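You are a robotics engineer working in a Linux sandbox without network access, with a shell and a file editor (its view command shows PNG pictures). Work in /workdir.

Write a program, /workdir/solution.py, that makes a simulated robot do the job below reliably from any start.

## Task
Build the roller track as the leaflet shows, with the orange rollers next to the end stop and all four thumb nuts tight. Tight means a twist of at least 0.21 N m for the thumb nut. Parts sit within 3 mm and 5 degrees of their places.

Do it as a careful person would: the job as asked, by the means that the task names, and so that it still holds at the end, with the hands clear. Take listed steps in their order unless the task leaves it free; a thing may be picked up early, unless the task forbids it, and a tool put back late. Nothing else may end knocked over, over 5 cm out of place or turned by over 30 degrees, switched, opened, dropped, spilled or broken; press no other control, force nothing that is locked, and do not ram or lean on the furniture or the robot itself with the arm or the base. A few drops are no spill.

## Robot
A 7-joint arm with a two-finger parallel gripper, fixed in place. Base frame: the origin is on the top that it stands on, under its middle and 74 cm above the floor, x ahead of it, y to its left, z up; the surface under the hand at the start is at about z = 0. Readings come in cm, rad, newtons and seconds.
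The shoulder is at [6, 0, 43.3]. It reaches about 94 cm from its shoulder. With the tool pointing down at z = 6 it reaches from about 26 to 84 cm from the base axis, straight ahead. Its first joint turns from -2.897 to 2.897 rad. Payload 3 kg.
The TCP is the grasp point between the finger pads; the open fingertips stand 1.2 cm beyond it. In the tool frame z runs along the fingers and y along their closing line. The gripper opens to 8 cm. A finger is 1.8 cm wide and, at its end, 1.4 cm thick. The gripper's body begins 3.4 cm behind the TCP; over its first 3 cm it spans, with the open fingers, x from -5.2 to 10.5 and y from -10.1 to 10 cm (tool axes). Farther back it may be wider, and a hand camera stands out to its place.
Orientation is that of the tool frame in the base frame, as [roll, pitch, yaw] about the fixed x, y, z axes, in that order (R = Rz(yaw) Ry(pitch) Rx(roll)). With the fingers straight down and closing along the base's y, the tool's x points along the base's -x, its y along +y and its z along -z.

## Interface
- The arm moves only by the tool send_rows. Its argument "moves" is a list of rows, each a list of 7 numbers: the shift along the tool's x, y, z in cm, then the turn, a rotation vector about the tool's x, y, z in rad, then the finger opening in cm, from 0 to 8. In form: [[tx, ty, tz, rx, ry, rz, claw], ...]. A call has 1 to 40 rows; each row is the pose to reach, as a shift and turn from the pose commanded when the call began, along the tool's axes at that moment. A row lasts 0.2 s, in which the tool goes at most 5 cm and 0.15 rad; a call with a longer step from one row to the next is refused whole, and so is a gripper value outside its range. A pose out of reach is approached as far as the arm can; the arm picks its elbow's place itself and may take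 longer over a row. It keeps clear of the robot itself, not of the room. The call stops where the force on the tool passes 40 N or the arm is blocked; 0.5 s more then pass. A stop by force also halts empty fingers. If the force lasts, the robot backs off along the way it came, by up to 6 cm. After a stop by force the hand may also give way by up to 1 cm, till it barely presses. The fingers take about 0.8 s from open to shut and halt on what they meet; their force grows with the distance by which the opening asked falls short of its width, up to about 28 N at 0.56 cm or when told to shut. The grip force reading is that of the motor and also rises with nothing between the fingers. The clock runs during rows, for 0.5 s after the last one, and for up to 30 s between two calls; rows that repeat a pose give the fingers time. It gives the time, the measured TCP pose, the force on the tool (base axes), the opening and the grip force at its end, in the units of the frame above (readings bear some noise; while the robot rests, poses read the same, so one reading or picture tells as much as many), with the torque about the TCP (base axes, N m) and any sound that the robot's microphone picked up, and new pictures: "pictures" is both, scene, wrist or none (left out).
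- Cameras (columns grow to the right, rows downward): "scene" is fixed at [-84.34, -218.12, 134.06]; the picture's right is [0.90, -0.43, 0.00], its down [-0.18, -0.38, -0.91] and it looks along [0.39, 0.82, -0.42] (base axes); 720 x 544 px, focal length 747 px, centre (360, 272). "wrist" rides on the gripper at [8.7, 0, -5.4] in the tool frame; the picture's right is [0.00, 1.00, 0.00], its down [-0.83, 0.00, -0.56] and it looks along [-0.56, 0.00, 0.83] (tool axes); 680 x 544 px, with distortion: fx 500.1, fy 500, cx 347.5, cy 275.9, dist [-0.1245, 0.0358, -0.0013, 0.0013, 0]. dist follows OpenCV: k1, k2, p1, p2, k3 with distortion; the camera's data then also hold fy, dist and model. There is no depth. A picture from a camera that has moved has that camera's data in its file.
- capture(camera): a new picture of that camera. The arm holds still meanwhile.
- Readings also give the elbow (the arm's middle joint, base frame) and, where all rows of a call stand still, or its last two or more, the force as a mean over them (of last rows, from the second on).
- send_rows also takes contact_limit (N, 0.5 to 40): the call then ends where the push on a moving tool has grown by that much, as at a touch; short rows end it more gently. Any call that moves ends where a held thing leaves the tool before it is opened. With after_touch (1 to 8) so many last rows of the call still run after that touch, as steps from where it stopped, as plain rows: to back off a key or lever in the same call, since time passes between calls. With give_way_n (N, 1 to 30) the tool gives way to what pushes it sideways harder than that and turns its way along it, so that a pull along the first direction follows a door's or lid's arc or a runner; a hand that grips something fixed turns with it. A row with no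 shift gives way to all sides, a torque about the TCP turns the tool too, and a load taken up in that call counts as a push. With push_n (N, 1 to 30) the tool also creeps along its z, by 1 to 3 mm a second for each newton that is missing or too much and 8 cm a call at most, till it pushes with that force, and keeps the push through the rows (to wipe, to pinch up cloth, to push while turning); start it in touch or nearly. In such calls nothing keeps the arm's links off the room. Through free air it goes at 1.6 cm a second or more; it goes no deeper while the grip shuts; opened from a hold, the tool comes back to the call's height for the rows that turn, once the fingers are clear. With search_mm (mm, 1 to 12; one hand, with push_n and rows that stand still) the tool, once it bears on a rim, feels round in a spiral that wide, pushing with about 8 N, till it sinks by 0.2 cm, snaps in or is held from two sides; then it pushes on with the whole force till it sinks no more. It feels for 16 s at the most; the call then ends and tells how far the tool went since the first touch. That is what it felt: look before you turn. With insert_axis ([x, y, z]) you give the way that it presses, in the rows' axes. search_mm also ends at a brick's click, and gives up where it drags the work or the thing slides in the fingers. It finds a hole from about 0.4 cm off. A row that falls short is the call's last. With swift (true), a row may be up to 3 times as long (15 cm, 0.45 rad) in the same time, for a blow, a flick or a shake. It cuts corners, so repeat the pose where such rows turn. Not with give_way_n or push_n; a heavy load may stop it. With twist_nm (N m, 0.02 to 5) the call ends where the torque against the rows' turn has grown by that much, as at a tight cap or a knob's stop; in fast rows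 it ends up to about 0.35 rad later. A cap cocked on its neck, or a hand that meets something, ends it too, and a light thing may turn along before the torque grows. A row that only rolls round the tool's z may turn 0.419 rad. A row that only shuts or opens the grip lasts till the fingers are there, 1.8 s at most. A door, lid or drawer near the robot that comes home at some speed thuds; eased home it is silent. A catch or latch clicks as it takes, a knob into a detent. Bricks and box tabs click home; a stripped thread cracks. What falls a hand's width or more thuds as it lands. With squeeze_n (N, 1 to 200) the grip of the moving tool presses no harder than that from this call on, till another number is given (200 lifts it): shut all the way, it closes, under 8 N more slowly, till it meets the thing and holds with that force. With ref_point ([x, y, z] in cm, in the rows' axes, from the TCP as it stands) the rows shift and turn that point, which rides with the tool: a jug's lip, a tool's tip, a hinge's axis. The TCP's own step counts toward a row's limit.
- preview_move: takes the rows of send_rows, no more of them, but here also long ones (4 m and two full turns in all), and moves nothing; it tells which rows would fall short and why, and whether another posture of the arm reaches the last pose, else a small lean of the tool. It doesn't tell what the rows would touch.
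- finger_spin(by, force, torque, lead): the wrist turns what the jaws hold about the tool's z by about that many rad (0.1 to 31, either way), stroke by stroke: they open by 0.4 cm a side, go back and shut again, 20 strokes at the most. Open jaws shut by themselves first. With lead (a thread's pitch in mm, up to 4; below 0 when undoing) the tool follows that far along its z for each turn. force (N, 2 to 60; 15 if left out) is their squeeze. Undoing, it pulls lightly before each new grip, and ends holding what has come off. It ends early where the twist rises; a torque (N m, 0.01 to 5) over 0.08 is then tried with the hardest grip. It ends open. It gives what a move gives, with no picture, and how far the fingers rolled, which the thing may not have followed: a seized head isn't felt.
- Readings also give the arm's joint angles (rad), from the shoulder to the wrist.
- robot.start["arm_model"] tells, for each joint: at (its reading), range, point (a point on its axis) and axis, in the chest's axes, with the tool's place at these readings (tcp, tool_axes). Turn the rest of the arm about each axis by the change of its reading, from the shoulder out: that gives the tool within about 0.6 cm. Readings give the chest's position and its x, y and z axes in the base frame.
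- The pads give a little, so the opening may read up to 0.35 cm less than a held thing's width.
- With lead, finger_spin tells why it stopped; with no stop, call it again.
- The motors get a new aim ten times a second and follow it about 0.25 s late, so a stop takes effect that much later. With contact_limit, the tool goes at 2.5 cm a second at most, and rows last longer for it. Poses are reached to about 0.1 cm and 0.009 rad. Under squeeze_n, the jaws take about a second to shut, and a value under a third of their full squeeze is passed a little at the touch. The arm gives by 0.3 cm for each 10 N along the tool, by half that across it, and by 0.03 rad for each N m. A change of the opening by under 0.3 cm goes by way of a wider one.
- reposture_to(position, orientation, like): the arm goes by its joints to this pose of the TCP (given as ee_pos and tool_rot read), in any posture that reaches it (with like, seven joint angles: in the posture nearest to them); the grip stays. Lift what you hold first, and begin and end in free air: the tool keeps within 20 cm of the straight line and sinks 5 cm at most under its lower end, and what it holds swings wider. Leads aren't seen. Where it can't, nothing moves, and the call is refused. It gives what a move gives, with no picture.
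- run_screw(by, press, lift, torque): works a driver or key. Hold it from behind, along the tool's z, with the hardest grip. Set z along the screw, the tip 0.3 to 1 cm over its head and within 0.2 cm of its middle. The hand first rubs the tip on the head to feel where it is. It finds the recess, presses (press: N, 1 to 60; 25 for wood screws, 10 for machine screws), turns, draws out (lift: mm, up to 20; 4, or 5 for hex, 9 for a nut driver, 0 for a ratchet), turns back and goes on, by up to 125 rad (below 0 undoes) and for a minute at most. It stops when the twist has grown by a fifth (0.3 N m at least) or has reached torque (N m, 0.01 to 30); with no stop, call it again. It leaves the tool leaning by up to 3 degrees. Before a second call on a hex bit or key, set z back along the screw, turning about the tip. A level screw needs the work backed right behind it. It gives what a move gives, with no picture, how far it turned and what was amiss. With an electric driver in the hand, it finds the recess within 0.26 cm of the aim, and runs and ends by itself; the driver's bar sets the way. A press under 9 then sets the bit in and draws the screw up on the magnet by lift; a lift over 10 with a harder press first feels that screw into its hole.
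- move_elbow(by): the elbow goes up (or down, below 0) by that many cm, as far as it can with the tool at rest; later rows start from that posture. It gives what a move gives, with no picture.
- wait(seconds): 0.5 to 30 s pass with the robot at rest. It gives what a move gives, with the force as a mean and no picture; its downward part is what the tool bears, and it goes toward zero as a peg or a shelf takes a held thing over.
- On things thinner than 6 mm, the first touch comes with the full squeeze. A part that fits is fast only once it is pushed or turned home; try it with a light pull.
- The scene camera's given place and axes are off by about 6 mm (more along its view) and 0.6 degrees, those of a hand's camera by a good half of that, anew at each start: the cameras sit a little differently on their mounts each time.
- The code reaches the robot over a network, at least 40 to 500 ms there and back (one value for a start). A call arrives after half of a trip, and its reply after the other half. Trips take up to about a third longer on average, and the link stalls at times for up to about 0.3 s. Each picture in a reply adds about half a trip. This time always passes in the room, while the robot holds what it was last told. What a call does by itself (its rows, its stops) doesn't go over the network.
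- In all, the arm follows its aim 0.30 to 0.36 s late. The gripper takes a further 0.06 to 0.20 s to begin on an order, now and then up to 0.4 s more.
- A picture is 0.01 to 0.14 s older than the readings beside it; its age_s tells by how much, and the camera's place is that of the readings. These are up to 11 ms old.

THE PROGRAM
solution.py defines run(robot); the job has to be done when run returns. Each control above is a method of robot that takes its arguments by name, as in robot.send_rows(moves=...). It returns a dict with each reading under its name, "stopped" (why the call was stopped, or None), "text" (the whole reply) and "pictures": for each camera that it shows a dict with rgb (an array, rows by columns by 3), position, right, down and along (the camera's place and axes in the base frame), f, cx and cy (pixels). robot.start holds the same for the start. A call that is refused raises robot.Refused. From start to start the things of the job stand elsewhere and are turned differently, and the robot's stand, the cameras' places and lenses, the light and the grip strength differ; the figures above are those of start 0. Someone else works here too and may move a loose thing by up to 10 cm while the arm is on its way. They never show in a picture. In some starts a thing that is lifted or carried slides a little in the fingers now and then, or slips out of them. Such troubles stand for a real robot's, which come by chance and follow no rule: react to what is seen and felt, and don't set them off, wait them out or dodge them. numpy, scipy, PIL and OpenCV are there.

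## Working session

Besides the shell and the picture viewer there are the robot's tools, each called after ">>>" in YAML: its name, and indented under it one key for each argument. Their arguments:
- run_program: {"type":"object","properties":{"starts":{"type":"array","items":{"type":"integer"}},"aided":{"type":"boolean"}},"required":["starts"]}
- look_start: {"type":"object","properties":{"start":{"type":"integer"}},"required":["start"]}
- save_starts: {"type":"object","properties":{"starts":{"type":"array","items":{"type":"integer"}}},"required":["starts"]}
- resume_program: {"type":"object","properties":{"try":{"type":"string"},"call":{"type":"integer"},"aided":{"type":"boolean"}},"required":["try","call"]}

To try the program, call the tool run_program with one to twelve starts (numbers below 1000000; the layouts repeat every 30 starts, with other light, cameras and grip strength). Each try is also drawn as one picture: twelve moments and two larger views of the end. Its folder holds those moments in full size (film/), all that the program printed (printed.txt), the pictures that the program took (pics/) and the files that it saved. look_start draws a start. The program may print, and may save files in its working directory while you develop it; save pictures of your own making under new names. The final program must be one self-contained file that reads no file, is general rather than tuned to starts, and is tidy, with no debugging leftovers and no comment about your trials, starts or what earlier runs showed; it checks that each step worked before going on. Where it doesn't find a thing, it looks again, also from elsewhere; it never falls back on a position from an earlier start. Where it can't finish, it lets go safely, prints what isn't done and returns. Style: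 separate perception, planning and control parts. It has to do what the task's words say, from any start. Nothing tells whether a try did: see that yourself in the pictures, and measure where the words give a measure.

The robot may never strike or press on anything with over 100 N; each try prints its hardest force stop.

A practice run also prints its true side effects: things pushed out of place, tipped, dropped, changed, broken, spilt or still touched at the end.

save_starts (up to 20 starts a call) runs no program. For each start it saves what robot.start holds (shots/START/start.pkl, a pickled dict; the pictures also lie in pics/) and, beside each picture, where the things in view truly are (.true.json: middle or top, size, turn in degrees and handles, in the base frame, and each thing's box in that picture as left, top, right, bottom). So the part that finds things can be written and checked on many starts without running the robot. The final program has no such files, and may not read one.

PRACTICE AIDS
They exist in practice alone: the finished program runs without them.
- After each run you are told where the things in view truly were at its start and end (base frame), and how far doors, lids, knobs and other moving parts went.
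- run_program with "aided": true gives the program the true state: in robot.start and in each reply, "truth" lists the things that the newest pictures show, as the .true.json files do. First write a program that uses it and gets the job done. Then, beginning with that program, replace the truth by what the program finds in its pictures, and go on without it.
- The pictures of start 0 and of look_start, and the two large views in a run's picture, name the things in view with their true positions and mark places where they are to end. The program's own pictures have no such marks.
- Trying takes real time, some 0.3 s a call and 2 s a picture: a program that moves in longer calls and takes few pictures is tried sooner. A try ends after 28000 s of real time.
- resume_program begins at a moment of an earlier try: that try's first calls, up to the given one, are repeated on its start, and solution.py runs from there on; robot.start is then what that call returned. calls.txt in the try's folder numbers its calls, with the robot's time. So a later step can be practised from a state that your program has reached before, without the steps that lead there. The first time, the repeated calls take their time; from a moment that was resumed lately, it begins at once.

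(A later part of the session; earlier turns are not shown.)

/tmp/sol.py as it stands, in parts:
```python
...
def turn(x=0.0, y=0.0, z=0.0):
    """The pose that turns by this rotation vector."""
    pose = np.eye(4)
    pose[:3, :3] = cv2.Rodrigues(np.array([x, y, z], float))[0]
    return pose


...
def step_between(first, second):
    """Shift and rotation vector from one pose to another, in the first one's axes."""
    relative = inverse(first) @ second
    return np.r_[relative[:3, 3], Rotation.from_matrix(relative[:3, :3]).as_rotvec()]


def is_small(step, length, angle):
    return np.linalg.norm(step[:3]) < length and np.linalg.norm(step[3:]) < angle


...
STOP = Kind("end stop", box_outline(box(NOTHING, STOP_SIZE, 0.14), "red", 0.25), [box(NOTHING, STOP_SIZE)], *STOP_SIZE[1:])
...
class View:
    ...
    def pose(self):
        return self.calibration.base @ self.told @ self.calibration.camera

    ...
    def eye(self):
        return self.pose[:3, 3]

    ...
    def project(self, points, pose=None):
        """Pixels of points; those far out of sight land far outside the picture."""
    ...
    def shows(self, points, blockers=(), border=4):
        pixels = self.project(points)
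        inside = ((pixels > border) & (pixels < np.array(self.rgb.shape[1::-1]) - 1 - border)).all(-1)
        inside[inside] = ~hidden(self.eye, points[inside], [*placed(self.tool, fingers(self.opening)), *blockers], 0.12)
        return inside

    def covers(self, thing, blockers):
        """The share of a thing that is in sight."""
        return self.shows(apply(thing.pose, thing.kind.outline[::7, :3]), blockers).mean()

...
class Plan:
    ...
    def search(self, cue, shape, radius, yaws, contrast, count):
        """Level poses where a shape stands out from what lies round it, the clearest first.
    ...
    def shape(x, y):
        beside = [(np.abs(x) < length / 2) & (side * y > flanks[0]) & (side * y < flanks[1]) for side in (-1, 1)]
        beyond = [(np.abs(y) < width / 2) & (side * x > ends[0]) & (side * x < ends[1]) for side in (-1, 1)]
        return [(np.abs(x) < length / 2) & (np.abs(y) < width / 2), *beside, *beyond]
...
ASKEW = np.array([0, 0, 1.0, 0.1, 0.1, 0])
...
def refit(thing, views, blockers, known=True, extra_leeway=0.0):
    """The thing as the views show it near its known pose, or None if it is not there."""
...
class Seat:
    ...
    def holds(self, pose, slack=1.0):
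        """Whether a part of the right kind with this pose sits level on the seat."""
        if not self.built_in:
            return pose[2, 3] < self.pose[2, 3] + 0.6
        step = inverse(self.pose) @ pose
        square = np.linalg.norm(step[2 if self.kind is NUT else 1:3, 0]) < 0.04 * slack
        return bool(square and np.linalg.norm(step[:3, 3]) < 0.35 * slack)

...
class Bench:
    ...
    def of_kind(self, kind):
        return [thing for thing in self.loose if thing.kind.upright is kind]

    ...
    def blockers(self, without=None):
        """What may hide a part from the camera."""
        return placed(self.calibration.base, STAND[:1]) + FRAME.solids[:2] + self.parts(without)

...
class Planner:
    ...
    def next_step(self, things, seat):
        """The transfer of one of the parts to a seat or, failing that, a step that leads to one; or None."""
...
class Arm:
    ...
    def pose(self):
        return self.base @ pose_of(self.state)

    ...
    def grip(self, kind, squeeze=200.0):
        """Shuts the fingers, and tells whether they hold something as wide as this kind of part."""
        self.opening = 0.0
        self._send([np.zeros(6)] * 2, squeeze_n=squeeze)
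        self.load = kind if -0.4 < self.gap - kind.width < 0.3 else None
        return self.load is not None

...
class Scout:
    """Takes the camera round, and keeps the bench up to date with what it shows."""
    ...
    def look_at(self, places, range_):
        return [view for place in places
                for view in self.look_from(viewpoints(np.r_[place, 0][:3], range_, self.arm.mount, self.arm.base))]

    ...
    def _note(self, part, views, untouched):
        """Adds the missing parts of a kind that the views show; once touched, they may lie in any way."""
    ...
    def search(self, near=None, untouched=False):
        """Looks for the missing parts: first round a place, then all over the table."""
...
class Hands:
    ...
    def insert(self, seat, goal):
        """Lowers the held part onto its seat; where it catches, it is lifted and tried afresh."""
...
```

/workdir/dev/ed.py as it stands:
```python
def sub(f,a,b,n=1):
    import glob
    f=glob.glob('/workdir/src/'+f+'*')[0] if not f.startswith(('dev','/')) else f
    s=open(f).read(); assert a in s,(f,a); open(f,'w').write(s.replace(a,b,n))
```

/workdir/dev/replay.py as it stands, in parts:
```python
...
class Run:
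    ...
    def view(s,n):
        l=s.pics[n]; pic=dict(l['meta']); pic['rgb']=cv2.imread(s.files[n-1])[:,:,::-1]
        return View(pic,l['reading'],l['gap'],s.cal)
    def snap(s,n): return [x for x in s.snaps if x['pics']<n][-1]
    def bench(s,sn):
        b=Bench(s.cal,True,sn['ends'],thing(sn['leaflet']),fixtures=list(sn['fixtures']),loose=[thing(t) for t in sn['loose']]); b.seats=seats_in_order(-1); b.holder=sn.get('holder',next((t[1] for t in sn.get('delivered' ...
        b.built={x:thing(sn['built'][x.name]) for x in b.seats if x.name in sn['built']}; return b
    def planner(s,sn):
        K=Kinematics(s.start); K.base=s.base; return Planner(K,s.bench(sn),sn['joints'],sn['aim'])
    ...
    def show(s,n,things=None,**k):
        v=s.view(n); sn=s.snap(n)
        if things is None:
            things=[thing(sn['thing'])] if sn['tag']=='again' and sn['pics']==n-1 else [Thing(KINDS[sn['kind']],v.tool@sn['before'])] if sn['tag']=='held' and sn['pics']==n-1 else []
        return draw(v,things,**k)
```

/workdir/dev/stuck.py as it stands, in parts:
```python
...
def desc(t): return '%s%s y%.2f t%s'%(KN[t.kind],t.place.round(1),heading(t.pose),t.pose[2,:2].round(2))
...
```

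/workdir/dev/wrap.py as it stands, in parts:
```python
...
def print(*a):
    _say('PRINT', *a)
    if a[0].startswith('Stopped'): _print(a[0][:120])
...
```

```bash
cd /workdir; grep -h "confirm" runs/03[123]_start*/trace.txt | grep "), (" | sed 's/.*confirm //' | cut -c1-230 | head -50; grep -c "confirm.*False" runs/03[123]_start*/trace.txt | grep -v ":0"
```

```text
steel roller in notch 3 True p33 [([0.12, 0.03, -0.62, -0.0, -0.03, -0.01], 0.74), ([-0.01, -0.01, -0.1, -0.0, 0.01, -0.01], 0.87)] 
steel roller in notch 5 True p44 [([0.15, 0.05, -0.5, 0.0, -0.05, -0.01], 0.84), ([-0.0, 0.02, -0.11, -0.0, 0.01, -0.0], 0.88)] 
steel roller in notch 1 False p99 [([0.0, 0.0, 0.0, 0.0, 0.0, 0.0], 0.0), ([0.0, 0.0, 0.0, 0.0, 0.0, 0.0], 0.0), ([0.0, 0.0, 0.0, 0.0, 0.0, 0.0], 0.0)] 
steel roller in notch 2 False p99 [([0.0, 0.0, 0.0, 0.0, 0.0, 0.0], 0.0), ([0.0, 0.0, 0.0, 0.0, 0.0, 0.0], 0.0), ([0.0, 0.0, 0.0, 0.0, 0.0, 0.0], 0.0)] 
steel roller in notch 3 False p99 [([0.0, 0.0, 0.0, 0.0, 0.0, 0.0], 0.0), ([0.0, 0.0, 0.0, 0.0, 0.0, 0.0], 0.0), ([0.0, 0.0, 0.0, 0.0, 0.0, 0.0], 0.0)] 
steel roller in notch 4 False p99 [([0.0, 0.0, 0.0, 0.0, 0.0, 0.0], 0.0), ([0.0, 0.0, 0.0, 0.0, 0.0, 0.0], 0.0), ([0.0, 0.0, 0.0, 0.0, 0.0, 0.0], 0.0)] 
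steel roller in notch 5 False p99 [([0.0, 0.0, 0.0, 0.0, 0.0, 0.0], 0.0), ([0.0, 0.0, 0.0, 0.0, 0.0, 0.0], 0.0), ([0.0, 0.0, 0.0, 0.0, 0.0, 0.0], 0.0)] 
steel roller in notch 6 False p99 [([0.0, 0.0, 0.0, 0.0, 0.0, 0.0], 0.0), ([0.0, 0.0, 0.0, 0.0, 0.0, 0.0], 0.0), ([0.0, 0.0, 0.0, 0.0, 0.0, 0.0], 0.0)] 
steel roller in notch 7 False p99 [([0.0, 0.0, 0.0, 0.0, 0.0, 0.0], 0.0), ([0.0, 0.0, 0.0, 0.0, 0.0, 0.0], 0.0), ([0.0, 0.0, 0.0, 0.0, 0.0, 0.0], 0.0)] 
orange roller in notch 8 False p99 [([0.0, 0.0, 0.0, 0.0, 0.0, 0.0], 0.0), ([0.0, 0.0, 0.0, 0.0, 0.0, 0.0], 0.0), ([0.0, 0.0, 0.0, 0.0, 0.0, 0.0], 0.0)] 
orange roller in notch 9 False p99 [([0.0, 0.0, 0.0, 0.0, 0.0, 0.0], 0.0), ([0.0, 0.0, 0.0, 0.0, 0.0, 0.0], 0.0), ([0.0, 0.0, 0.0, 0.0, 0.0, 0.0], 0.0)] 
end stop in its slot False p99 [([0.0, 0.0, 0.0, 0.0, 0.0, 0.0], 0.0), ([0.0, 0.0, 0.0, 0.0, 0.0, 0.0], 0.0), ([0.0, 0.0, 0.0, 0.0, 0.0, 0.0], 0.0)] 
guide bar on the far rail False p99 [([0.0, 0.0, 0.0, 0.0, 0.0, 0.0], 0.0), ([0.0, 0.0, 0.0, 0.0, 0.0, 0.0], 0.0), ([0.0, 0.0, 0.0, 0.0, 0.0, 0.0], 0.0)] 
guide bar on the near rail False p99 [([0.0, 0.0, 0.0, 0.0, 0.0, 0.0], 0.0), ([0.0, 0.0, 0.0, 0.0, 0.0, 0.0], 0.0), ([0.0, 0.0, 0.0, 0.0, 0.0, 0.0], 0.0)] 
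thumb nut on the left far stud False p99 [([0.0, 0.0, 0.0, 0.0, 0.0, 0.0], 0.0), ([0.0, 0.0, 0.0, 0.0, 0.0, 0.0], 0.0), ([0.0, 0.0, 0.0, 0.0, 0.0, 0.0], 0.0)] 
thumb nut on the right far stud False p99 [([0.0, 0.0, 0.0, 0.0, 0.0, 0.0], 0.0), ([0.0, 0.0, 0.0, 0.0, 0.0, 0.0], 0.0), ([0.0, 0.0, 0.0, 0.0, 0.0, 0.0], 0.0)] 
thumb nut on the left near stud False p99 [([0.0, 0.0, 0.0, 0.0, 0.0, 0.0], 0.0), ([0.0, 0.0, 0.0, 0.0, 0.0, 0.0], 0.0), ([0.0, 0.0, 0.0, 0.0, 0.0, 0.0], 0.0)] 
thumb nut on the right near stud False p99 [([0.0, 0.0, 0.0, 0.0, 0.0, 0.0], 0.0), ([0.0, 0.0, 0.0, 0.0, 0.0, 0.0], 0.0), ([0.0, 0.0, 0.0, 0.0, 0.0, 0.0], 0.0)] 
steel roller in notch 4 True p45 [([-0.24, -0.01, -0.47, -0.0, 0.04, 0.01], 0.84), ([0.01, -0.03, -0.08, -0.0, 0.01, -0.0], 0.88)] 
steel roller in notch 6 True p56 [([-0.25, 0.01, -0.51, 0.0, -0.06, -0.01], 0.75), ([0.04, -0.03, -0.12, -0.0, 0.01, -0.0], 0.88)] 
steel roller in notch 1 True p30 [([-0.11, -0.03, -0.48, -0.0, 0.04, -0.01], 0.86), ([0.13, -0.0, -0.1, -0.01, 0.0, 0.0], 0.9)] 
steel roller in notch 4 True p46 [([-0.17, 0.07, -0.52, 0.01, -0.06, -0.01], 0.77), ([0.08, 0.03, -0.13, -0.0, 0.01, -0.0], 0.86)] 
steel roller in notch 1 False p105 [([0.0, 0.0, 0.0, 0.0, 0.0, 0.0], 0.0), ([0.0, 0.0, 0.0, 0.0, 0.0, 0.0], 0.0), ([0.0, 0.0, 0.0, 0.0, 0.0, 0.0], 0.0)] 
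steel roller in notch 2 False p105 [([0.0, 0.0, 0.0, 0.0, 0.0, 0.0], 0.0), ([0.0, 0.0, 0.0, 0.0, 0.0, 0.0], 0.0), ([0.0, 0.0, 0.0, 0.0, 0.0, 0.0], 0.0)] 
steel roller in notch 3 False p105 [([0.0, 0.0, 0.0, 0.0, 0.0, 0.0], 0.0), ([0.0, 0.0, 0.0, 0.0, 0.0, 0.0], 0.0), ([0.0, 0.0, 0.0, 0.0, 0.0, 0.0], 0.0)] 
steel roller in notch 4 False p105 [([0.0, 0.0, 0.0, 0.0, 0.0, 0.0], 0.0), ([0.0, 0.0, 0.0, 0.0, 0.0, 0.0], 0.0), ([0.0, 0.0, 0.0, 0.0, 0.0, 0.0], 0.0)] 
steel roller in notch 5 False p105 [([0.0, 0.0, 0.0, 0.0, 0.0, 0.0], 0.0), ([0.0, 0.0, 0.0, 0.0, 0.0, 0.0], 0.0), ([0.0, 0.0, 0.0, 0.0, 0.0, 0.0], 0.0)] 
steel roller in notch 6 False p105 [([0.0, 0.0, 0.0, 0.0, 0.0, 0.0], 0.0), ([0.0, 0.0, 0.0, 0.0, 0.0, 0.0], 0.0), ([0.0, 0.0, 0.0, 0.0, 0.0, 0.0], 0.0)] 
steel roller in notch 7 False p105 [([0.0, 0.0, 0.0, 0.0, 0.0, 0.0], 0.0), ([0.0, 0.0, 0.0, 0.0, 0.0, 0.0], 0.0), ([0.0, 0.0, 0.0, 0.0, 0.0, 0.0], 0.0)] 
orange roller in notch 8 False p105 [([0.0, 0.0, 0.0, 0.0, 0.0, 0.0], 0.0), ([0.0, 0.0, 0.0, 0.0, 0.0, 0.0], 0.0), ([0.0, 0.0, 0.0, 0.0, 0.0, 0.0], 0.0)] 
orange roller in notch 9 False p105 [([0.0, 0.0, 0.0, 0.0, 0.0, 0.0], 0.0), ([0.0, 0.0, 0.0, 0.0, 0.0, 0.0], 0.0), ([0.0, 0.0, 0.0, 0.0, 0.0, 0.0], 0.0)] 
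end stop in its slot False p105 [([0.0, 0.0, 0.0, 0.0, 0.0, 0.0], 0.0), ([0.0, 0.0, 0.0, 0.0, 0.0, 0.0], 0.0), ([0.0, 0.0, 0.0, 0.0, 0.0, 0.0], 0.0)] 
guide bar on the far rail False p105 [([0.0, 0.0, 0.0, 0.0, 0.0, 0.0], 0.0), ([0.0, 0.0, 0.0, 0.0, 0.0, 0.0], 0.0), ([0.0, 0.0, 0.0, 0.0, 0.0, 0.0], 0.0)] 
guide bar on the near rail False p105 [([0.0, 0.0, 0.0, 0.0, 0.0, 0.0], 0.0), ([0.0, 0.0, 0.0, 0.0, 0.0, 0.0], 0.0), ([0.0, 0.0, 0.0, 0.0, 0.0, 0.0], 0.0)] 
thumb nut on the left far stud False p105 [([0.0, 0.0, 0.0, 0.0, 0.0, 0.0], 0.0), ([0.0, 0.0, 0.0, 0.0, 0.0, 0.0], 0.0), ([0.0, 0.0, 0.0, 0.0, 0.0, 0.0], 0.0)] 
thumb nut on the right far stud False p105 [([0.0, 0.0, 0.0, 0.0, 0.0, 0.0], 0.0), ([0.0, 0.0, 0.0, 0.0, 0.0, 0.0], 0.0), ([0.0, 0.0, 0.0, 0.0, 0.0, 0.0], 0.0)] 
thumb nut on the left near stud False p105 [([0.0, 0.0, 0.0, 0.0, 0.0, 0.0], 0.0), ([0.0, 0.0, 0.0, 0.0, 0.0, 0.0], 0.0), ([0.0, 0.0, 0.0, 0.0, 0.0, 0.0], 0.0)] 
thumb nut on the right near stud False p105 [([0.0, 0.0, 0.0, 0.0, 0.0, 0.0], 0.0), ([0.0, 0.0, 0.0, 0.0, 0.0, 0.0], 0.0), ([0.0, 0.0, 0.0, 0.0, 0.0, 0.0], 0.0)] 
steel roller in notch 3 True p33 [([0.06, 0.04, -0.57, -0.0, -0.03, -0.01], 0.75), ([-0.01, -0.03, -0.12, -0.0, 0.01, 0.0], 0.92)] 
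steel roller in notch 4 True p39 [([0.18, 0.04, -0.55, -0.0, -0.05, -0.01], 0.82), ([0.02, 0.0, -0.14, -0.0, 0.0, 0.0], 0.93)] 
steel roller in notch 1 False p106 [([0.0, 0.0, 0.0, 0.0, 0.0, 0.0], 0.0), ([0.0, 0.0, 0.0, 0.0, 0.0, 0.0], 0.0), ([0.0, 0.0, 0.0, 0.0, 0.0, 0.0], 0.0)] 
steel roller in notch 2 False p106 [([0.0, 0.0, 0.0, 0.0, 0.0, 0.0], 0.0), ([0.0, 0.0, 0.0, 0.0, 0.0, 0.0], 0.0), ([0.0, 0.0, 0.0, 0.0, 0.0, 0.0], 0.0)] 
steel roller in notch 3 False p106 [([0.0, 0.0, 0.0, 0.0, 0.0, 0.0], 0.0), ([0.0, 0.0, 0.0, 0.0, 0.0, 0.0], 0.0), ([0.0, 0.0, 0.0, 0.0, 0.0, 0.0], 0.0)] 
steel roller in notch 4 False p106 [([0.0, 0.0, 0.0, 0.0, 0.0, 0.0], 0.0), ([0.0, 0.0, 0.0, 0.0, 0.0, 0.0], 0.0), ([0.0, 0.0, 0.0, 0.0, 0.0, 0.0], 0.0)] 
steel roller in notch 5 False p106 [([0.0, 0.0, 0.0, 0.0, 0.0, 0.0], 0.0), ([0.0, 0.0, 0.0, 0.0, 0.0, 0.0], 0.0), ([0.0, 0.0, 0.0, 0.0, 0.0, 0.0], 0.0)] 
steel roller in notch 6 False p106 [([0.0, 0.0, 0.0, 0.0, 0.0, 0.0], 0.0), ([0.0, 0.0, 0.0, 0.0, 0.0, 0.0], 0.0), ([0.0, 0.0, 0.0, 0.0, 0.0, 0.0], 0.0)] 
steel roller in notch 7 False p106 [([0.0, 0.0, 0.0, 0.0, 0.0, 0.0], 0.0), ([0.0, 0.0, 0.0, 0.0, 0.0, 0.0], 0.0), ([0.0, 0.0, 0.0, 0.0, 0.0, 0.0], 0.0)] 
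orange roller in notch 8 False p106 [([0.0, 0.0, 0.0, 0.0, 0.0, 0.0], 0.0), ([0.0, 0.0, 0.0, 0.0, 0.0, 0.0], 0.0), ([0.0, 0.0, 0.0, 0.0, 0.0, 0.0], 0.0)] 
orange roller in notch 9 False p106 [([0.0, 0.0, 0.0, 0.0, 0.0, 0.0], 0.0), ([0.0, 0.0, 0.0, 0.0, 0.0, 0.0], 0.0), ([0.0, 0.0, 0.0, 0.0, 0.0, 0.0], 0.0)] 
end stop in its slot False p106 [([0.0, 0.0, 0.0, 0.0, 0.0, 0.0], 0.0), ([0.0, 0.0, 0.0, 0.0, 0.0, 0.0], 0.0), ([0.0, 0.0, 0.0, 0.0, 0.0, 0.0], 0.0)] 
runs/031_start305/trace.txt:16
runs/031_start311/trace.txt:16
runs/031_start312/trace.txt:16
runs/032_start335/trace.txt:1
```

```bash
cd /workdir; cat > /tmp/e1.py <<'E'
import sys; sys.path.insert(0,'/workdir/dev')
from ed import sub
sub('25','is_small(step_between(held, best), 0.45, 0.06)','is_small(step_between(held, best), 0.8, 0.1)')
sub('55','''        """Whether the part on a seat is seen to sit as it should, in these views or else from elsewhere."""
        thing = self.bench.built[seat]
        for range_ in (None, 26, 34):
            views = self.look_at([thing.place], range_) if range_ else views
''','''        """Whether the part on a seat is seen to sit as it should, in these views or else from elsewhere.

        The stop is looked at from beside it, as from right above its tilt does not show.
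        """
        thing = self.bench.built[seat]
        spot = thing.place * (1, 0.5 if thing.kind is STOP else 1, 1)
        for range_ in (None, 26, 34):
            views = self.look_at([spot], range_) if range_ else views
''')
E
python3 /tmp/e1.py; cat > /tmp/a4.py <<'E'
import sys; sys.path.insert(0,'/workdir/dev')
from replay import *
from stuck import desc
R=Run('033_start355')
sn=R.snap(96); P=R.planner(sn); b=P.bench
seat=b.seats[9]; th=b.built[seat]
for ns in ([92],[93],[92,93],[92,93,94]):
    f=refit(th,[R.view(n) for n in ns],b.blockers(th),extra_leeway=ASKEW/2); print(ns,None if f is None else (step_between(seat.pose,f.pose),f.support,seat.holds(f.pose)))
del b.built[seat]
class A: pass
S=Scout(A(),b); t0=time.time()
S._bears_out=lambda t:(print('doubt',desc(t),t.support),True)[1]
S._note(STOP,[R.view(n) for n in (92,95,93)],False)
T=b.of_kind(STOP); print([(desc(t),t.support) for t in T],time.time()-t0)
s=P.next_step(T,seat); print(s and (s.seat.name,step_between(s.thing.pose@turn(x=np.pi),s.grip.pose),[c[:3,3] for c in s.lift]),time.time()-t0)
# good stops seen from the side
for d in sorted(glob.glob('/workdir/runs/03[23]_start*')):
    R=Run(d); out=[]
    sns=[s for s in R.snaps if s['tag']=='confirm' and 'stop' in s['seat']]
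    if len(sns)<2: continue
    sn=sns[1]; b=R.bench(sn); seat=b.seats[9]; th=b.built[seat]
    n=min(range(sn['pics']-3,sn['pics']+1),key=lambda n:abs(R.view(n).eye[1]+12))
    f=refit(th,[R.view(n)],b.blockers(th),extra_leeway=ASKEW/2); print(d[-7:],R.view(n).eye.round(0),None if f is None else (step_between(seat.pose,f.pose).round(2),round(f.support,2),seat.holds(f.pose)))
E
timeout 500 python3 /tmp/a4.py
```

```text
[92] (array([-0.17, -0.07,  0.69,  0.15, -0.01, -3.14]), 0.9904306220095693, False)
[93] (array([-0.05,  0.08,  0.  ,  0.  , -0.01,  3.14]), 1.0, True)
[92, 93] (array([-0.18, -0.06,  0.71,  0.15, -0.01, -3.14]), 0.9926739926739927, False)
[92, 93, 94] (array([-0.18, -0.06,  0.71,  0.15, -0.01, -3.14]), 0.9926739926739927, False)
[('end stop[ -0.2 -21.8   6.4] y0.00 t[ 0.1  -0.01]', 0.9958419958419958)] 18.913551568984985
('end stop in its slot', array([-1.5 , -0.  , -1.1 , -0.  ,  0.  , -3.14]), [array([ -1.78, -21.76,  10.59]), array([ -1.78, -21.76,  10.59]), array([ -1.78, -21.76,  12.59])]) 18.986769676208496
tart330 [  0. -15.  36.] (array([ 0.15, -0.04, -0.07, -0.01, -0.  , -0.  ]), 0.98, True)
tart331 [  0. -16.  34.] (array([ 0.13, -0.04, -0.08, -0.01,  0.  , -0.  ]), 0.95, True)
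tart332 [  0. -15.  36.] (array([ 0.05,  0.01, -0.07, -0.  , -0.01, -3.14]), 0.99, True)
tart334 [  0. -15.  35.] (array([ 0.05, -0.11, -0.13, -0.  ,  0.01, -0.  ]), 0.99, True)
tart335 [  0. -12.  38.] (array([ 0.12, -0.06, -0.18,  0.  ,  0.  , -0.  ]), 1.0, True)
tart336 [ -0. -15.  36.] (array([-0.07, -0.05, -0.17, -0.  ,  0.  , -0.  ]), 0.99, True)
tart338 [  0. -15.  35.] (array([ 0.05, -0.08, -0.11, -0.  ,  0.  , -0.  ]), 0.98, True)
tart339 [ -0. -15.  35.] (array([ 0.09, -0.08, -0.19, -0.  , -0.  ,  3.14]), 0.95, True)
tart341 [  0. -15.  35.] (array([-0.07, -0.02, -0.18, -0.  ,  0.  , -0.  ]), 0.99, True)
tart342 [  0. -15.  36.] (array([ 0.08,  0.02, -0.23,  0.01,  0.02, -3.14]), 0.97, True)
tart343 [  0. -15.  35.] (array([ 0.12, -0.  , -0.13, -0.  ,  0.  , -0.  ]), 0.99, True)
tart344 [  0. -15.  35.] (array([ 0.05,  0.01, -0.16,  0.01,  0.  , -0.  ]), 0.98, True)
tart350 [ -0. -15.  35.] (array([ 0.08, -0.01, -0.17, -0.  ,  0.  , -0.  ]), 1.0, True)
tart351 [  0. -15.  36.] (array([-0.05, -0.09, -0.16, -0.  ,  0.01, -0.  ]), 0.98, True)
tart352 [  0. -15.  36.] (array([-0.1 , -0.06, -0.08, -0.01, -0.  ,  0.  ]), 0.99, True)
tart353 [  0. -14.  35.] (array([ 0.13, -0.01, -0.19,  0.  , -0.01,  3.14]), 0.98, True)
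tart354 [  1. -15.  35.] (array([ 0.12, -0.11, -0.19,  0.  ,  0.  , -0.  ]), 0.98, True)
tart355 [ -0. -15.  35.] (array([-0.17, -0.07,  0.69,  0.15, -0.01, -3.14]), 0.99, False)
tart356 [  1. -15.  35.] (array([ 0.07, -0.01, -0.24,  0.  , -0.01,  3.14]), 0.98, True)
tart357 [  0. -15.  35.] (array([ 0.02, -0.08, -0.21,  0.  ,  0.  ,  0.  ]), 0.98, True)
tart358 [ -0. -15.  35.] (array([ 0.15, -0.  , -0.12,  0.  ,  0.  ,  0.  ]), 0.99, True)
tart359 [  0. -15.  35.] (array([-0.01, -0.05, -0.16,  0.  ,  0.  ,  3.14]), 0.99, True)
tart363 [  0. -15.  35.] (array([-0.01, -0.03, -0.15, -0.  ,  0.  ,  0.  ]), 0.98, True)
tart364 [  0. -15.  35.] (array([-0.01,  0.01, -0.16, -0.01,  0.  , -3.14]), 0.98, True)
```

```bash
cd /workdir; n=$(grep -n "ADVANCE guide bar on the near" runs/033_start358/trace.txt | head -1 | cut -d: -f1); tail -n +$n runs/033_start358/trace.txt | grep -v "steer\|swing" | cut -c1-190 | head -60
```

```text
[ 844 c408] ADVANCE guide bar on the near rail
[ 844 c408]  drag guide b [-11.59, 6.68, 0.87] y-1.54 s0.98 [-11.21, -4.32, 2.97] [0.0, 6.0, 0.0]
[ 856 c413]   again False p99 d [0.0, 0.0, 0.0, 0.0, 0.0] s0.00 
[ 856 c413]   !! drag Lost the guide bar is not where it was
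[ 856 c413] PRINT Trouble with the guide bar on the near rail: the guide bar is not where it was.
[ 856 c413]   let go at [-23.79, -4.82, 7.36]
[ 859 c415] search ['guide bar'] [-11.59, 6.68, 0.87]
[ 969 c457]   move off by [-0.14, -0.32, 0.26, -0.0, 0.0, 0.0]
[1004 c480] search ['guide bar'] ()
[1060 c496]   add guide b [-11.59, 6.67, 0.84] y-1.54 s0.98 
[1060 c496] ADVANCE guide bar on the near rail
[1060 c496]  drag guide b [-11.59, 6.67, 0.84] y-1.54 s0.98 [-11.21, -4.32, 2.94] [0.0, 6.0, 0.0]
[1080 c503]   again False p133 d [0.0, 0.0, 0.0, 0.0, 0.0] s0.00 
[1080 c503]   !! drag Lost the guide bar is not where it was
[1080 c503] PRINT Trouble with the guide bar on the near rail: the guide bar is not where it was.
[1080 c503]   let go at [-23.77, -4.79, 7.28]
[1084 c505] search ['guide bar'] [-11.59, 6.67, 0.84]
[1172 c527]   move off by [0.35, -0.03, 0.3, -0.0, 0.0, -0.0]
[1236 c571] search ['guide bar'] ()
[1291 c587]   add guide b [-11.58, 6.67, 0.86] y-1.54 s0.98 
[1291 c587] ADVANCE guide bar on the near rail
[1291 c587]  drag guide b [-11.58, 6.67, 0.86] y-1.54 s0.98 [-11.21, -4.32, 2.96] [0.0, 6.0, 0.0]
[1311 c594]   again False p167 d [0.0, 0.0, 0.0, 0.0, 0.0] s0.00 
[1311 c594]   !! drag Lost the guide bar is not where it was
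[1311 c594] PRINT Trouble with the guide bar on the near rail: the guide bar is not where it was.
[1311 c594]   let go at [-23.81, -4.79, 7.33]
[1315 c596] search ['guide bar'] [-11.58, 6.67, 0.86]
[1404 c618]   move off by [0.41, -0.18, 0.16, -0.0, 0.01, 0.0]
[1467 c661] search ['guide bar'] ()
[1522 c677]   add guide b [-11.59, 6.7, 0.87] y-1.54 s0.99 
[1522 c677] ADVANCE guide bar on the near rail
[1522 c677]  drag guide b [-11.59, 6.7, 0.87] y-1.54 s0.99 [-11.21, -4.3, 2.97] [0.0, 6.0, 0.0]
[1539 c683]   again False p201 d [0.0, 0.0, 0.0, 0.0, 0.0] s0.00 
[1539 c683]   !! drag Lost the guide bar is not where it was
[1539 c683] PRINT Trouble with the guide bar on the near rail: the guide bar is not where it was.
[1539 c683]   let go at [-23.82, -4.8, 7.33]
[1543 c685] search ['guide bar'] [-11.59, 6.7, 0.87]
[1644 c719]   move off by [0.29, -0.25, 0.14, -0.0, -0.0, -0.0]
[1691 c750] search ['guide bar'] ()
[1742 c762]   add guide b [-11.59, 6.69, 0.88] y-1.54 s0.99 
[1742 c762] ADVANCE guide bar on the near rail
[1742 c762]  drag guide b [-11.59, 6.69, 0.88] y-1.54 s0.99 [-11.22, -4.3, 2.98] [0.0, 6.0, 0.0]
[1762 c769]   again False p235 d [0.0, 0.0, 0.0, 0.0, 0.0] s0.00 
[1762 c769]   !! drag Lost the guide bar is not where it was
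[1762 c769] PRINT Trouble with the guide bar on the near rail: the guide bar is not where it was.
[1762 c769]   let go at [-23.78, -4.8, 7.41]
[1766 c771] search ['guide bar'] [-11.59, 6.69, 0.88]
[1919 c836] search ['guide bar'] ()
[1971 c848]   add guide b [-11.59, 6.67, 0.88] y-1.54 s0.99 
[1971 c848] ADVANCE guide bar on the near rail
[1971 c848]  drag guide b [-11.59, 6.67, 0.88] y-1.54 s0.99 [-11.21, -4.32, 2.98] [0.0, 6.0, 0.0]
[1992 c855]   again False p269 d [0.0, 0.0, 0.0, 0.0, 0.0] s0.00 
[1992 c855]   !! drag Lost the guide bar is not where it was
[1992 c855] PRINT Trouble with the guide bar on the near rail: the guide bar is not where it was.
[1992 c855]   let go at [-23.8, -4.83, 7.29]
[1996 c857] search ['guide bar'] [-11.59, 6.67, 0.88]
[2150 c923] search ['guide bar'] ()
[2206 c939]   add guide b [-11.59, 6.67, 0.88] y-1.54 s0.98 
[2206 c939] ADVANCE guide bar on the near rail
[2206 c939]  drag guide b [-11.59, 6.67, 0.88] y-1.54 s0.98 [-11.21, -4.33, 2.98] [0.0, 6.0, 0.0]
```

```bash
cd /workdir; cat > /tmp/a5.py <<'E'
import sys; sys.path.insert(0,'/workdir/dev')
from replay import *
R=Run('033_start358'); a=R.show(99); v=R.view(99); sn=R.snap(99); th=thing(sn['thing']); b=R.bench(sn)
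print(v.covers(th,[s for s in b.blockers()][:3]), v.eye)
fs=sorted(glob.glob('/workdir/runs/033_start363/film/*')); print(len(fs),fs[-3:])
R=Run('033_start363')
best=None
for n in range(len(R.files)-40,len(R.files)):
    v=R.view(n); p=np.array([[-28,17.4,1.6]])
    if v.shows(p,R.bench(R.snap(n)).blockers()[:1])[0]:
        d=np.linalg.norm(v.eye-p[0])
        if best is None or d<best[0]: best=(d,n)
print(best); c=R.show(best[1],[])
s=cv2.imread(fs[-1]); print(s.shape)
cv2.imwrite('/tmp/m.png',np.hstack([a,c,cv2.resize(s,(int(s.shape[1]*544/s.shape[0]),544))]))
E
python3 /tmp/a5.py; cat src/35_route.py
```

```text
0.07042253521126761 [-2.02 -3.61 16.49]
12 ['/workdir/runs/033_start363/film/09_1665s.png', '/workdir/runs/033_start363/film/10_2097s.png', '/workdir/runs/033_start363/film/11_2585s.png']
None
# =============================================================================
# Planning: ways that keep clear of things
# =============================================================================

TIGHT, COMFORTABLE = 0.08, 0.35  # clearances beside a part
ROOMY, WIDE = 0.7, 2.2  # clearances on a straight way, and on a swing of the joints


def is_direct(tools):
    """Whether a swing keeps near to the straight line between its ends, with the fingers downwards."""
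    places = tools[:, :3, 3]
    return (np.linalg.norm(places - np.linspace(places[0], places[-1], len(places)), axis=1).max() < 11
            and places[:, 2].min() > places[[0, -1], 2].min() - 3
            and tools[:, 2, 2].max() < tools[[0, -1], 2, 2].max() + 0.15)


@dataclass
class Leg:
    """A straight move to a pose or, with a posture, a swing of the joints."""
    pose: np.ndarray
    posture: np.ndarray = None


@dataclass
class Route:
    legs: list
    joints: np.ndarray


class Router:
    """Plans moves of the tool, with the solids that ride on it, among obstacles."""

    def __init__(self, kinematics, bench, joints, solids, without):
        self.kinematics, self.solids, self.out_of_reach = kinematics, solids, bench.out_of_reach
        self.space, self.surroundings = Space(bench.obstacles(without)), Space(bench.surroundings(without))
        self.arm_margin = min(0.0, self._arm_room(joints[None]) - 0.3)

    def shuns(self, poses):
        """Whether one of the poses is close to one that the arm has failed to reach."""
        return any(is_small(step_between(pose, other), 2.5, 0.1) for pose in poses for other in self.out_of_reach)

    def clear(self, start, corners, margin):
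        return self.space.room(along(start, corners), self.solids).min() >= margin

    def can_leave(self, start, corners):
        """Whether a way out keeps clear or, from a place that is too tight already, gets no tighter."""
        return self.clear(start, corners, min(TIGHT, self.space.room([start], self.solids)[0] - 0.02))

    def _arm_room(self, postures):
        """The clearance of the forearm, taken as a few balls; the robot itself keeps its bulge off the stand."""
        _, points, axes = self.kinematics.forward(postures)

        def room(space, places):
            balls = [shift(*(share * elbow + (1 - share) * wrist + bulge * axis))
                     for elbow, wrist, axis in zip(points[:, 3], points[:, 5], axes[:, 5]) for share, bulge in places]
            return space.room(balls, [box(NOTHING, (14, 14, 14), 7.0)]).min()
        return min(room(self.space, ((0, 0), (0.25, 0), (0.5, 0))), room(self.surroundings, ((0, 6.5), (0.25, 5))))

    def arm_clear(self, postures):
        """Whether the forearm keeps clear or, if it is too close to something already, gets hardly any closer."""
        return self._arm_room(postures[::-2]) > self.arm_margin

    def follow(self, joints, start, corners):
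        """The posture after straight moves through some corners, or None if the arm cannot make them."""
        if not corners:
            return joints
        postures = None if self.shuns(corners) else self.kinematics.follow(joints, along(start, corners, 2.5))
        return postures[-1] if postures is not None and self.arm_clear(postures) else None

    def routes(self, joints, start, goal, then=()):
        """Routes to the goal that leave the arm able to go on through the corners in then, the best first."""
        postures = self.kinematics.postures(goal, joints)
        postures = [posture for posture in postures if self.follow(posture, goal, then) is not None]
        if not postures or self.shuns([goal]) or self.space.room([goal], self.solids)[0] < TIGHT:
            return
        plain = self._plain(joints, start, goal, then)
        if plain and (self.kinematics.is_tidy(plain.joints) or np.abs(plain.joints - joints).max() < 0.3):
            yield plain
            plain = None
        leaving = list(itertools.islice(self._ways_out(joints, start), 2))
        yield from filter(None, (self._steered(leaving, posture, goal) for posture in postures[:4]))
        if plain:
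            yield plain

    def route(self, *ends):
        return next(self.routes(*ends), None)

    def _ways(self, start, goal, margin):
        """Lists of corners: up, across, and down again; each way is taken as low as it can be."""
        if self.clear(start, [goal], margin if distance(start, goal) > 2 else TIGHT):
            yield [goal]
        step = step_between(start, goal)
        angle = np.linalg.norm(step[3:])
        half_turns = [start @ turn(*step[3:] / 2) @ turn(z=extra) for extra in (0, np.pi)[:1 + (abs(step[5]) > 0.4)]]
        middle = (start[:3, 3] + goal[:3, 3]) / 2
        for via_x, via in itertools.product((middle[0], 0.0), half_turns):
            for height in max(start[2, 3], goal[2, 3]) + np.array([0, 1, 2, 3.5, 5, 7, 10, 14, 20, 28]):
                first, last = (raised(pose, height - pose[2, 3]) for pose in (start, goal))
                across = [shift(*([via_x, middle[1], height] - via[:3, 3])) @ via, last]
                if via_x == middle[0] and via is half_turns[0] and angle < 2.8:
                    across = [last]
                if not (self.can_leave(start, [first]) and self.clear(last, [goal], TIGHT)):
                    break
                if self.clear(first, across, margin):
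                    yield [first, *across, goal]
                    break

    def _plain(self, joints, start, goal, then):
        """A route of straight moves, on which the arm picks its postures itself."""
        for corners in self._ways(start, goal, ROOMY):
            end = self.follow(joints, start, corners)
            if end is not None and self.follow(end, goal, then) is not None:
                return Route([Leg(corner) for corner in corners], end)
        return None

    def _ways_out(self, joints, pose):
        """Short ways from a pose into free air, each with the posture after it; a roll frees a wrist at its end."""
        ways = ((0, 0), (2, 0), (4, 0), (7, 0), (3, 0.3), (7, 0.3), (12, 0), (12, 0.4), (7, 0.8), (20, 0.4))
        rolls = (0, -0.6, 0.6) if self.kinematics.slack(joints) < 0.08 else (0,)
        for rolled, (rise, share) in itertools.product((pose @ turn(z=roll) for roll in rolls), ways):
            last = shift(-share * pose[0, 3], -0.3 * share * pose[1, 3], rise) @ rolled
            for corners in ([raised(rolled, 3), last], [last])[not share:]:
                free = self.space.room([last], self.solids)[0] > WIDE and self.can_leave(pose, corners)
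                end = self.follow(joints, pose, corners) if free else None
                if end is not None:
                    yield corners, end
                    break

    def _steered(self, leaving, posture, goal):
        """A route on which the arm leaves by one of some ways and, swinging in free air, goes over to a posture."""
        arriving = itertools.islice(self._ways_out(posture, goal), 2)
        for (out, first), (back, last) in zip(itertools.cycle(leaving), arriving):
            for corners in self._ways(out[-1], back[-1], WIDE):
                swings = self._swings(first, along(out[-1], corners, 2.5)[::-3][::-1], last)
                if swings:
                    return Route([*map(Leg, out), *swings, *map(Leg, [*back[:-1], goal])], posture)
        return None

    def _swings(self, first, poses, last):
        """The fewest swings from one posture to another that stop at some of the poses on the way, or None."""
        postures, arrived = self.kinematics.solve(np.array(poses), np.linspace(first, last, len(poses) + 1)[1:], 20)
        usable = arrived & (self.kinematics.slack(postures) > 0.04)
        stops = [Leg(pose, posture) for pose, posture in itertools.compress(zip(poses, postures), usable)
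                 if not self.shuns([pose])]
        legs = [Leg(None, first)]
        while legs[-1].pose is not poses[-1]:
            reached = next((k for k in reversed(range(len(stops))) if self._can_swing(legs[-1].posture, stops[k].posture)), None)
            if reached is None:
                return None
            legs.append(stops[reached])
            stops = stops[reached + 1:]
        return legs[1:]

    def _can_swing(self, first, last):
        swing = np.linspace(first, last, 4 + int(14 * np.abs(last - first).max()))
        tools = self.kinematics.forward(swing)[0]
        return is_direct(tools) and self.space.room(tools, self.solids).min() > 0.7 * WIDE and self.arm_clear(swing)Traceback (most recent call last):
  File "/tmp/a5.py", line 13, in <module>
    print(best); c=R.show(best[1],[])
                          ~~~~^^^
TypeError: 'NoneType' object is not subscriptable
```

View /tmp/m.png

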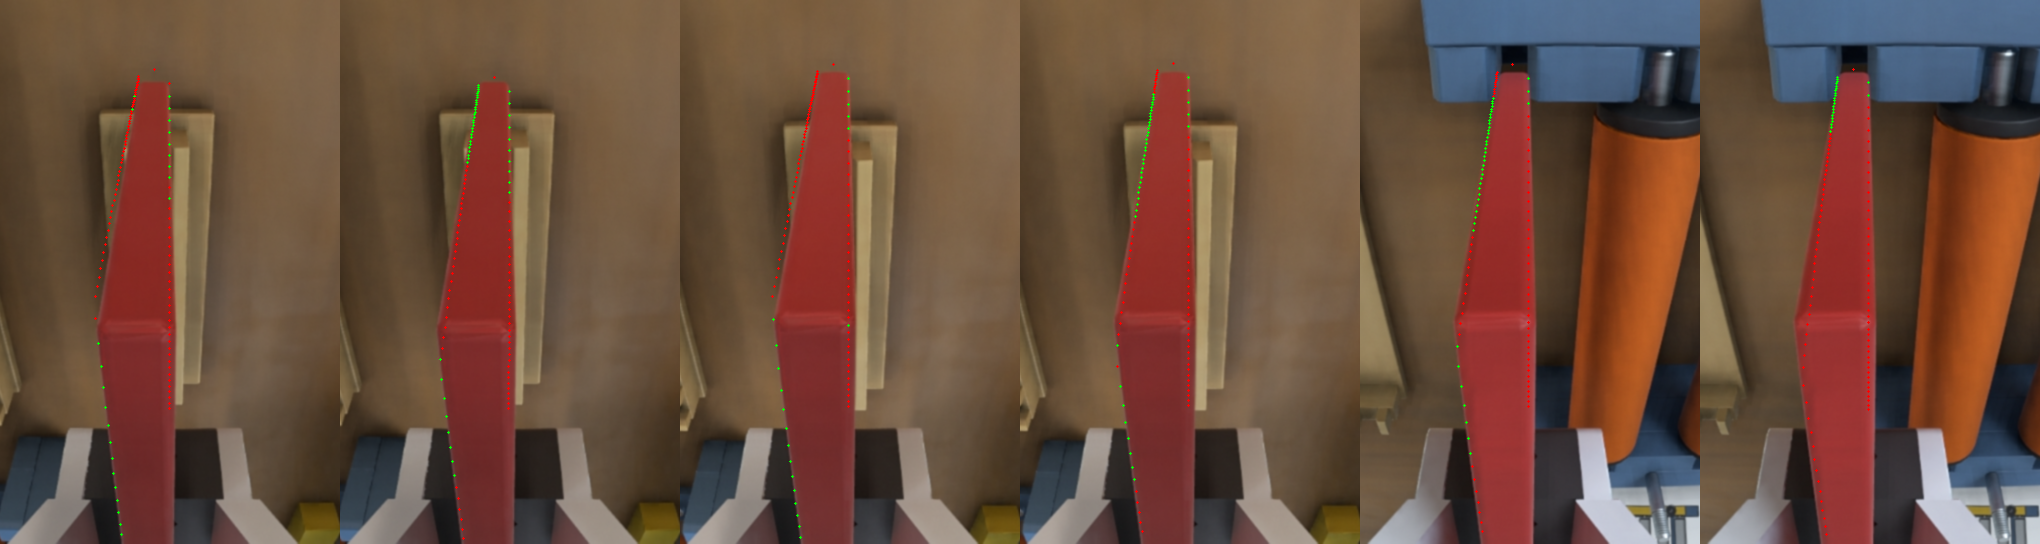

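```bash
cd /workdir; sed -i 's/range(len(R.files)-40,len(R.files))/range(110,min(175,len(R.files)))/' /tmp/a5.py; python3 /tmp/a5.py && echo ok
```

```text
0.07042253521126761 [-2.02 -3.61 16.49]
12 ['/workdir/runs/033_start363/film/09_1665s.png', '/workdir/runs/033_start363/film/10_2097s.png', '/workdir/runs/033_start363/film/11_2585s.png']
NoneTraceback (most recent call last):
  File "/tmp/a5.py", line 13, in <module>
    print(best); c=R.show(best[1],[])
                          ~~~~^^^
TypeError: 'NoneType' object is not subscriptable
```

```bash
cd /workdir; n=$(grep -n "ADVANCE thumb nut on the right near" runs/033_start363/trace.txt | head -1 | cut -d: -f1); tail -n +$n runs/033_start363/trace.txt | grep -v "steer\|swing" | cut -c1-190 | head -24; cat > /tmp/a5.py <<'E'
import sys; sys.path.insert(0,'/workdir/dev')
from replay import *
R=Run('033_start358'); a=R.show(99)
fs=sorted(glob.glob('/workdir/runs/033_start363/film/*'))
R=Run('033_start363')
L=[]
for n in range(100,min(200,len(R.files))):
    v=R.view(n); p=np.array([[-28,17.4,1.6]])
    if v.shows(p)[0]: L.append((np.linalg.norm(v.eye-p[0])*(1+v.eye[2]/40),n,v.eye.round(0),v.project(p).round(0)))
L.sort(key=lambda l:l[0]); print(L[:5]); 
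c=R.show(L[0][1],[])
s=cv2.imread(fs[-1]); print(s.shape)
cv2.imwrite('/tmp/m.png',np.hstack([a,c,cv2.resize(s,(int(s.shape[1]*544/s.shape[0]),544))]))
E
python3 /tmp/a5.py
```

```text
[1295 c665] ADVANCE thumb nut on the right near stud
[1295 c665]  take thumb n [-22.81, 21.86, 0.75] y0.00 s0.99 grip [0.44, -0.12, -1.0, -0.99, 0.13, 2.72] 5.0 -> parking place
[1306 c670]   again True p108 d [0.06, 0.05, 0.0, 0.0, 0.0] s0.90 
[1310 c671]   creep False left [0.01, 0.09, -0.04] F [0.6, 0.1, -0.2] T [0.0, 0.01, 0.01]
[1313 c673]   creep False left [-0.05, -0.03, 0.01] F [0.3, -0.2, -0.5] T [0.01, 0.0, 0.0]
[1315 c674]   grip False 0.0 26.1 [-22.26, 22.06, 1.73]
[1317 c675]   !! take Lost the thumb nut is not where it was
[1317 c675] PRINT Trouble with the thumb nut on the right near stud: the thumb nut is not where it was.
[1317 c675]   let go at [-22.67, 21.91, 1.27]
[1320 c677] search ['thumb nut'] [-22.74, 21.91, 0.75]
[1329 c684]   add thumb n [-27.78, 17.67, 0.75] y0.00 s0.93 
[1329 c684] ADVANCE thumb nut on the right near stud
[1329 c684]   !! _advance Lost the hand cannot get at the thumb nut
[1329 c684] PRINT Trouble with the thumb nut on the right near stud: the hand cannot get at the thumb nut.
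[1329 c684]   let go at [-18.79, 30.94, 28.13]
[1329 c684] search ['thumb nut'] [-27.78, 17.67, 0.75]
[1423 c707]   add head nu [-28.22, 17.38, 0.75] y0.00 s0.96 
[1423 c707] ADVANCE thumb nut on the right near stud
[1423 c707]   !! _advance Lost the hand cannot get at the thumb nut
[1423 c707] PRINT Trouble with the thumb nut on the right near stud: the hand cannot get at the thumb nut.
[1423 c707]   let go at [-18.05, 41.93, 40.19]
[1423 c707] search ['thumb nut'] [-28.22, 17.38, 0.75]
[1508 c729]   add slant n [-27.96, 17.17, 0.3] y2.11 s0.89 
[1508 c729] ADVANCE thumb nut on the right near stud
[(np.float64(25.69010497573398), 108, array([-20.,  22.,  17.]), array([[263.,  60.]])), (np.float64(25.94423404016614), 105, array([-12.,  28.,  10.]), array([[651., 535.]])), (np.float64(31.911947901935616), 104, array([-12.,  28.,  15.]), array([[598., 421.]])), (np.float64(60.030679901067884), 150, array([-17.,  15.,  33.]), array([[389.,  92.]])), (np.float64(63.774129806465616), 149, array([-16.,  30.,  32.]), array([[154.,  95.]]))]
(400, 640, 3)
```

```bash
cd /workdir; cat > /tmp/a6.py <<'E'
import sys,re,glob,numpy as np
from scipy.spatial.transform import Rotation as Ro
from collections import Counter
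C=Counter()
for d in sorted(glob.glob('/workdir/runs/0[23]*_start*')):
    if int(d.split('/')[-1][:3])<24: continue
    try: L=open(d+'/trace.txt').read().split('\n')
    except: continue
    for i,l in enumerate(L):
        if ' take thumb' in l:
            g=eval(re.search(r'grip (\[.*?\])',l).group(1)); op=re.search(r'\] ([\d.]+) ->',l).group(1)
            lean=np.arccos(np.clip(Ro.from_rotvec(g[3:]).as_matrix()[2,2],-1,1))
            res='?'
            for j in range(i+1,min(i+14,len(L))):
                if 'again False' in L[j]: res='gone'; break
                if 'has moved' in L[j]: res='moved'; break
                if ' grip ' in L[j] and 'take' not in L[j]: res=L[j].split('grip ')[1].split()[0]; break
                if '!!' in L[j]: res='other'; break
            C[(round(lean,1),res)]+=1
            if res in('False','gone','moved'):
                add=next((x for x in L[j:j+40] if ' add ' in x),'')
                print(d[-12:],res,'lean %.2f'%lean,op,re.search(r'\[-?[\d.]+, .*?\]',l).group(0),L[j].split(']',1)[1][:60] if res=='False' else '',add.split('add')[-1][:40])
print(sorted(C.items()))
E
python3 /tmp/a6.py
```

```text
/024_start10 False lean 0.00 5.0 [-12.96, 47.35, 0.76]    grip False 0.0 16.8 [-12.99, 47.4, 1.34]  thumb n [-18.83, 50.54, 0.76] y0.00 s0.
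/024_start11 False lean 0.00 5.0 [-17.04, 29.09, 0.77]    grip False 0.01 20.5 [-17.09, 29.01, 1.35]  thumb n [-22.69, 33.26, 0.75] y0.00 s0.
/025_start51 gone lean 0.00 5.0 [-14.09, 32.15, 0.74]   thumb n [-13.36, 37.12, 0.75] y0.00 s0.
/025_start54 False lean 0.00 5.0 [-22.3, 41.66, 0.75]    grip False 0.0 22.8 [-22.25, 41.65, 1.5]  thumb n [8.7, 16.1, 7.6] y1.57 s1.00  e
/026_start69 gone lean 0.00 5.0 [-18.33, 32.16, 0.75]   edge nu [-11.52, 18.97, 1.29] y-1.54 s0
/026_start76 moved lean 0.00 5.0 [-12.89, 37.21, 0.7]   thumb n [-14.04, 43.99, 0.76] y0.00 s0.
/026_start76 moved lean 0.00 5.0 [-12.9, 38.05, 0.74]   thumb n [-16.55, 38.59, 0.77] y0.00 s0.
027_start204 False lean 0.00 5.0 [-14.0, 26.04, 0.75]    grip False 0.0 26.6 [-14.11, 26.01, 1.53]  thumb n [-16.48, 35.45, 0.75] y0.00 s0.
027_start205 False lean 0.00 5.0 [-15.97, 47.33, 0.76]    grip False 0.03 23.8 [-15.92, 47.42, 1.45]  thumb n [-21.54, 45.53, 0.76] y0.00 s0.
028_start242 moved lean 0.25 5.0 [-10.61, 26.0, 0.74]   thumb n [-11.55, 26.07, 0.74] y0.00 s0.
028_start242 moved lean 0.00 5.0 [-11.55, 26.07, 0.74]   edge nu [-14.22, 25.56, 1.29] y-0.01 s1
028_start243 moved lean 0.70 5.0 [-22.8, 21.88, 0.75]   thumb n [-23.62, 24.91, 0.76] y0.00 s0.
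028_start254 False lean 0.00 5.0 [-13.98, 26.14, 0.76]    grip False 0.0 26.4 [-14.0, 26.14, 1.43]  thumb n [-11.89, 35.6, 0.76] y0.00 s0.9
028_start273 False lean 0.25 5.0 [-19.9, 27.45, 0.77]    grip False 0.0 24.7 [-19.7, 27.49, 1.65]  thumb n [-29.17, 29.82, 0.75] y0.00 s1.
028_start273 moved lean 0.70 5.0 [-22.81, 21.87, 0.76]   thumb n [-23.83, 24.84, 0.75] y0.00 s0.
028_start273 moved lean 0.70 5.0 [-22.8, 21.87, 0.76]   thumb n [-23.83, 24.84, 0.75] y0.00 s0.
028_start273 moved lean 0.70 5.0 [-22.76, 21.86, 0.75]   thumb n [-23.83, 24.84, 0.75] y0.00 s0.
031_start310 False lean 0.00 5.0 [-14.08, 40.91, 0.76]    grip False 0.0 24.1 [-14.0, 40.88, 1.42]  thumb n [-17.64, 33.31, 0.74] y0.00 s0.
031_start316 False lean 0.00 5.0 [-14.08, 33.28, 0.75]    grip False 0.0 21.2 [-14.34, 33.24, 1.38]  thumb n [-15.9, 39.79, 0.75] y0.00 s0.9
031_start317 False lean 0.00 5.0 [-16.89, 37.02, 0.75]    grip False 0.0 28.2 [-17.0, 37.07, 1.46]  thumb n [-13.27, 42.38, 0.75] y0.00 s0.
032_start330 False lean 0.00 5.0 [-13.84, 47.01, 0.75]    grip False 0.0 22.4 [-13.86, 46.96, 1.52]  thumb n [-13.74, 38.56, 0.75] y0.00 s0.
032_start336 False lean 0.50 5.0 [-26.23, 20.69, 0.76]    grip False 0.0 31.0 [-26.1, 21.02, 1.7]  thumb n [-20.81, 22.46, 0.75] y0.00 s0.
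033_start363 False lean 0.70 5.0 [-22.81, 21.86, 0.75]    grip False 0.0 26.1 [-22.26, 22.06, 1.73]  thumb n [-27.78, 17.67, 0.75] y0.00 s0.
[((np.float64(0.0), '?'), 1), ((np.float64(0.0), 'False'), 10), ((np.float64(0.0), 'True'), 456), ((np.float64(0.0), 'gone'), 2), ((np.float64(0.0), 'moved'), 3), ((np.float64(0.0), 'other'), 2), ((np.float64(0.2), 'True'), 14), ((np.float64(0.3), 'False'), 1), ((np.float64(0.3), 'True'), 27), ((np.float64(0.3), 'moved'), 1), ((np.float64(0.5), 'False'), 1), ((np.float64(0.5), 'True'), 23), ((np.float64(0.7), 'False'), 1), ((np.float64(0.7), 'True'), 1), ((np.float64(0.7), 'moved'), 4), ((np.float64(0.8), 'True'), 7)]
```

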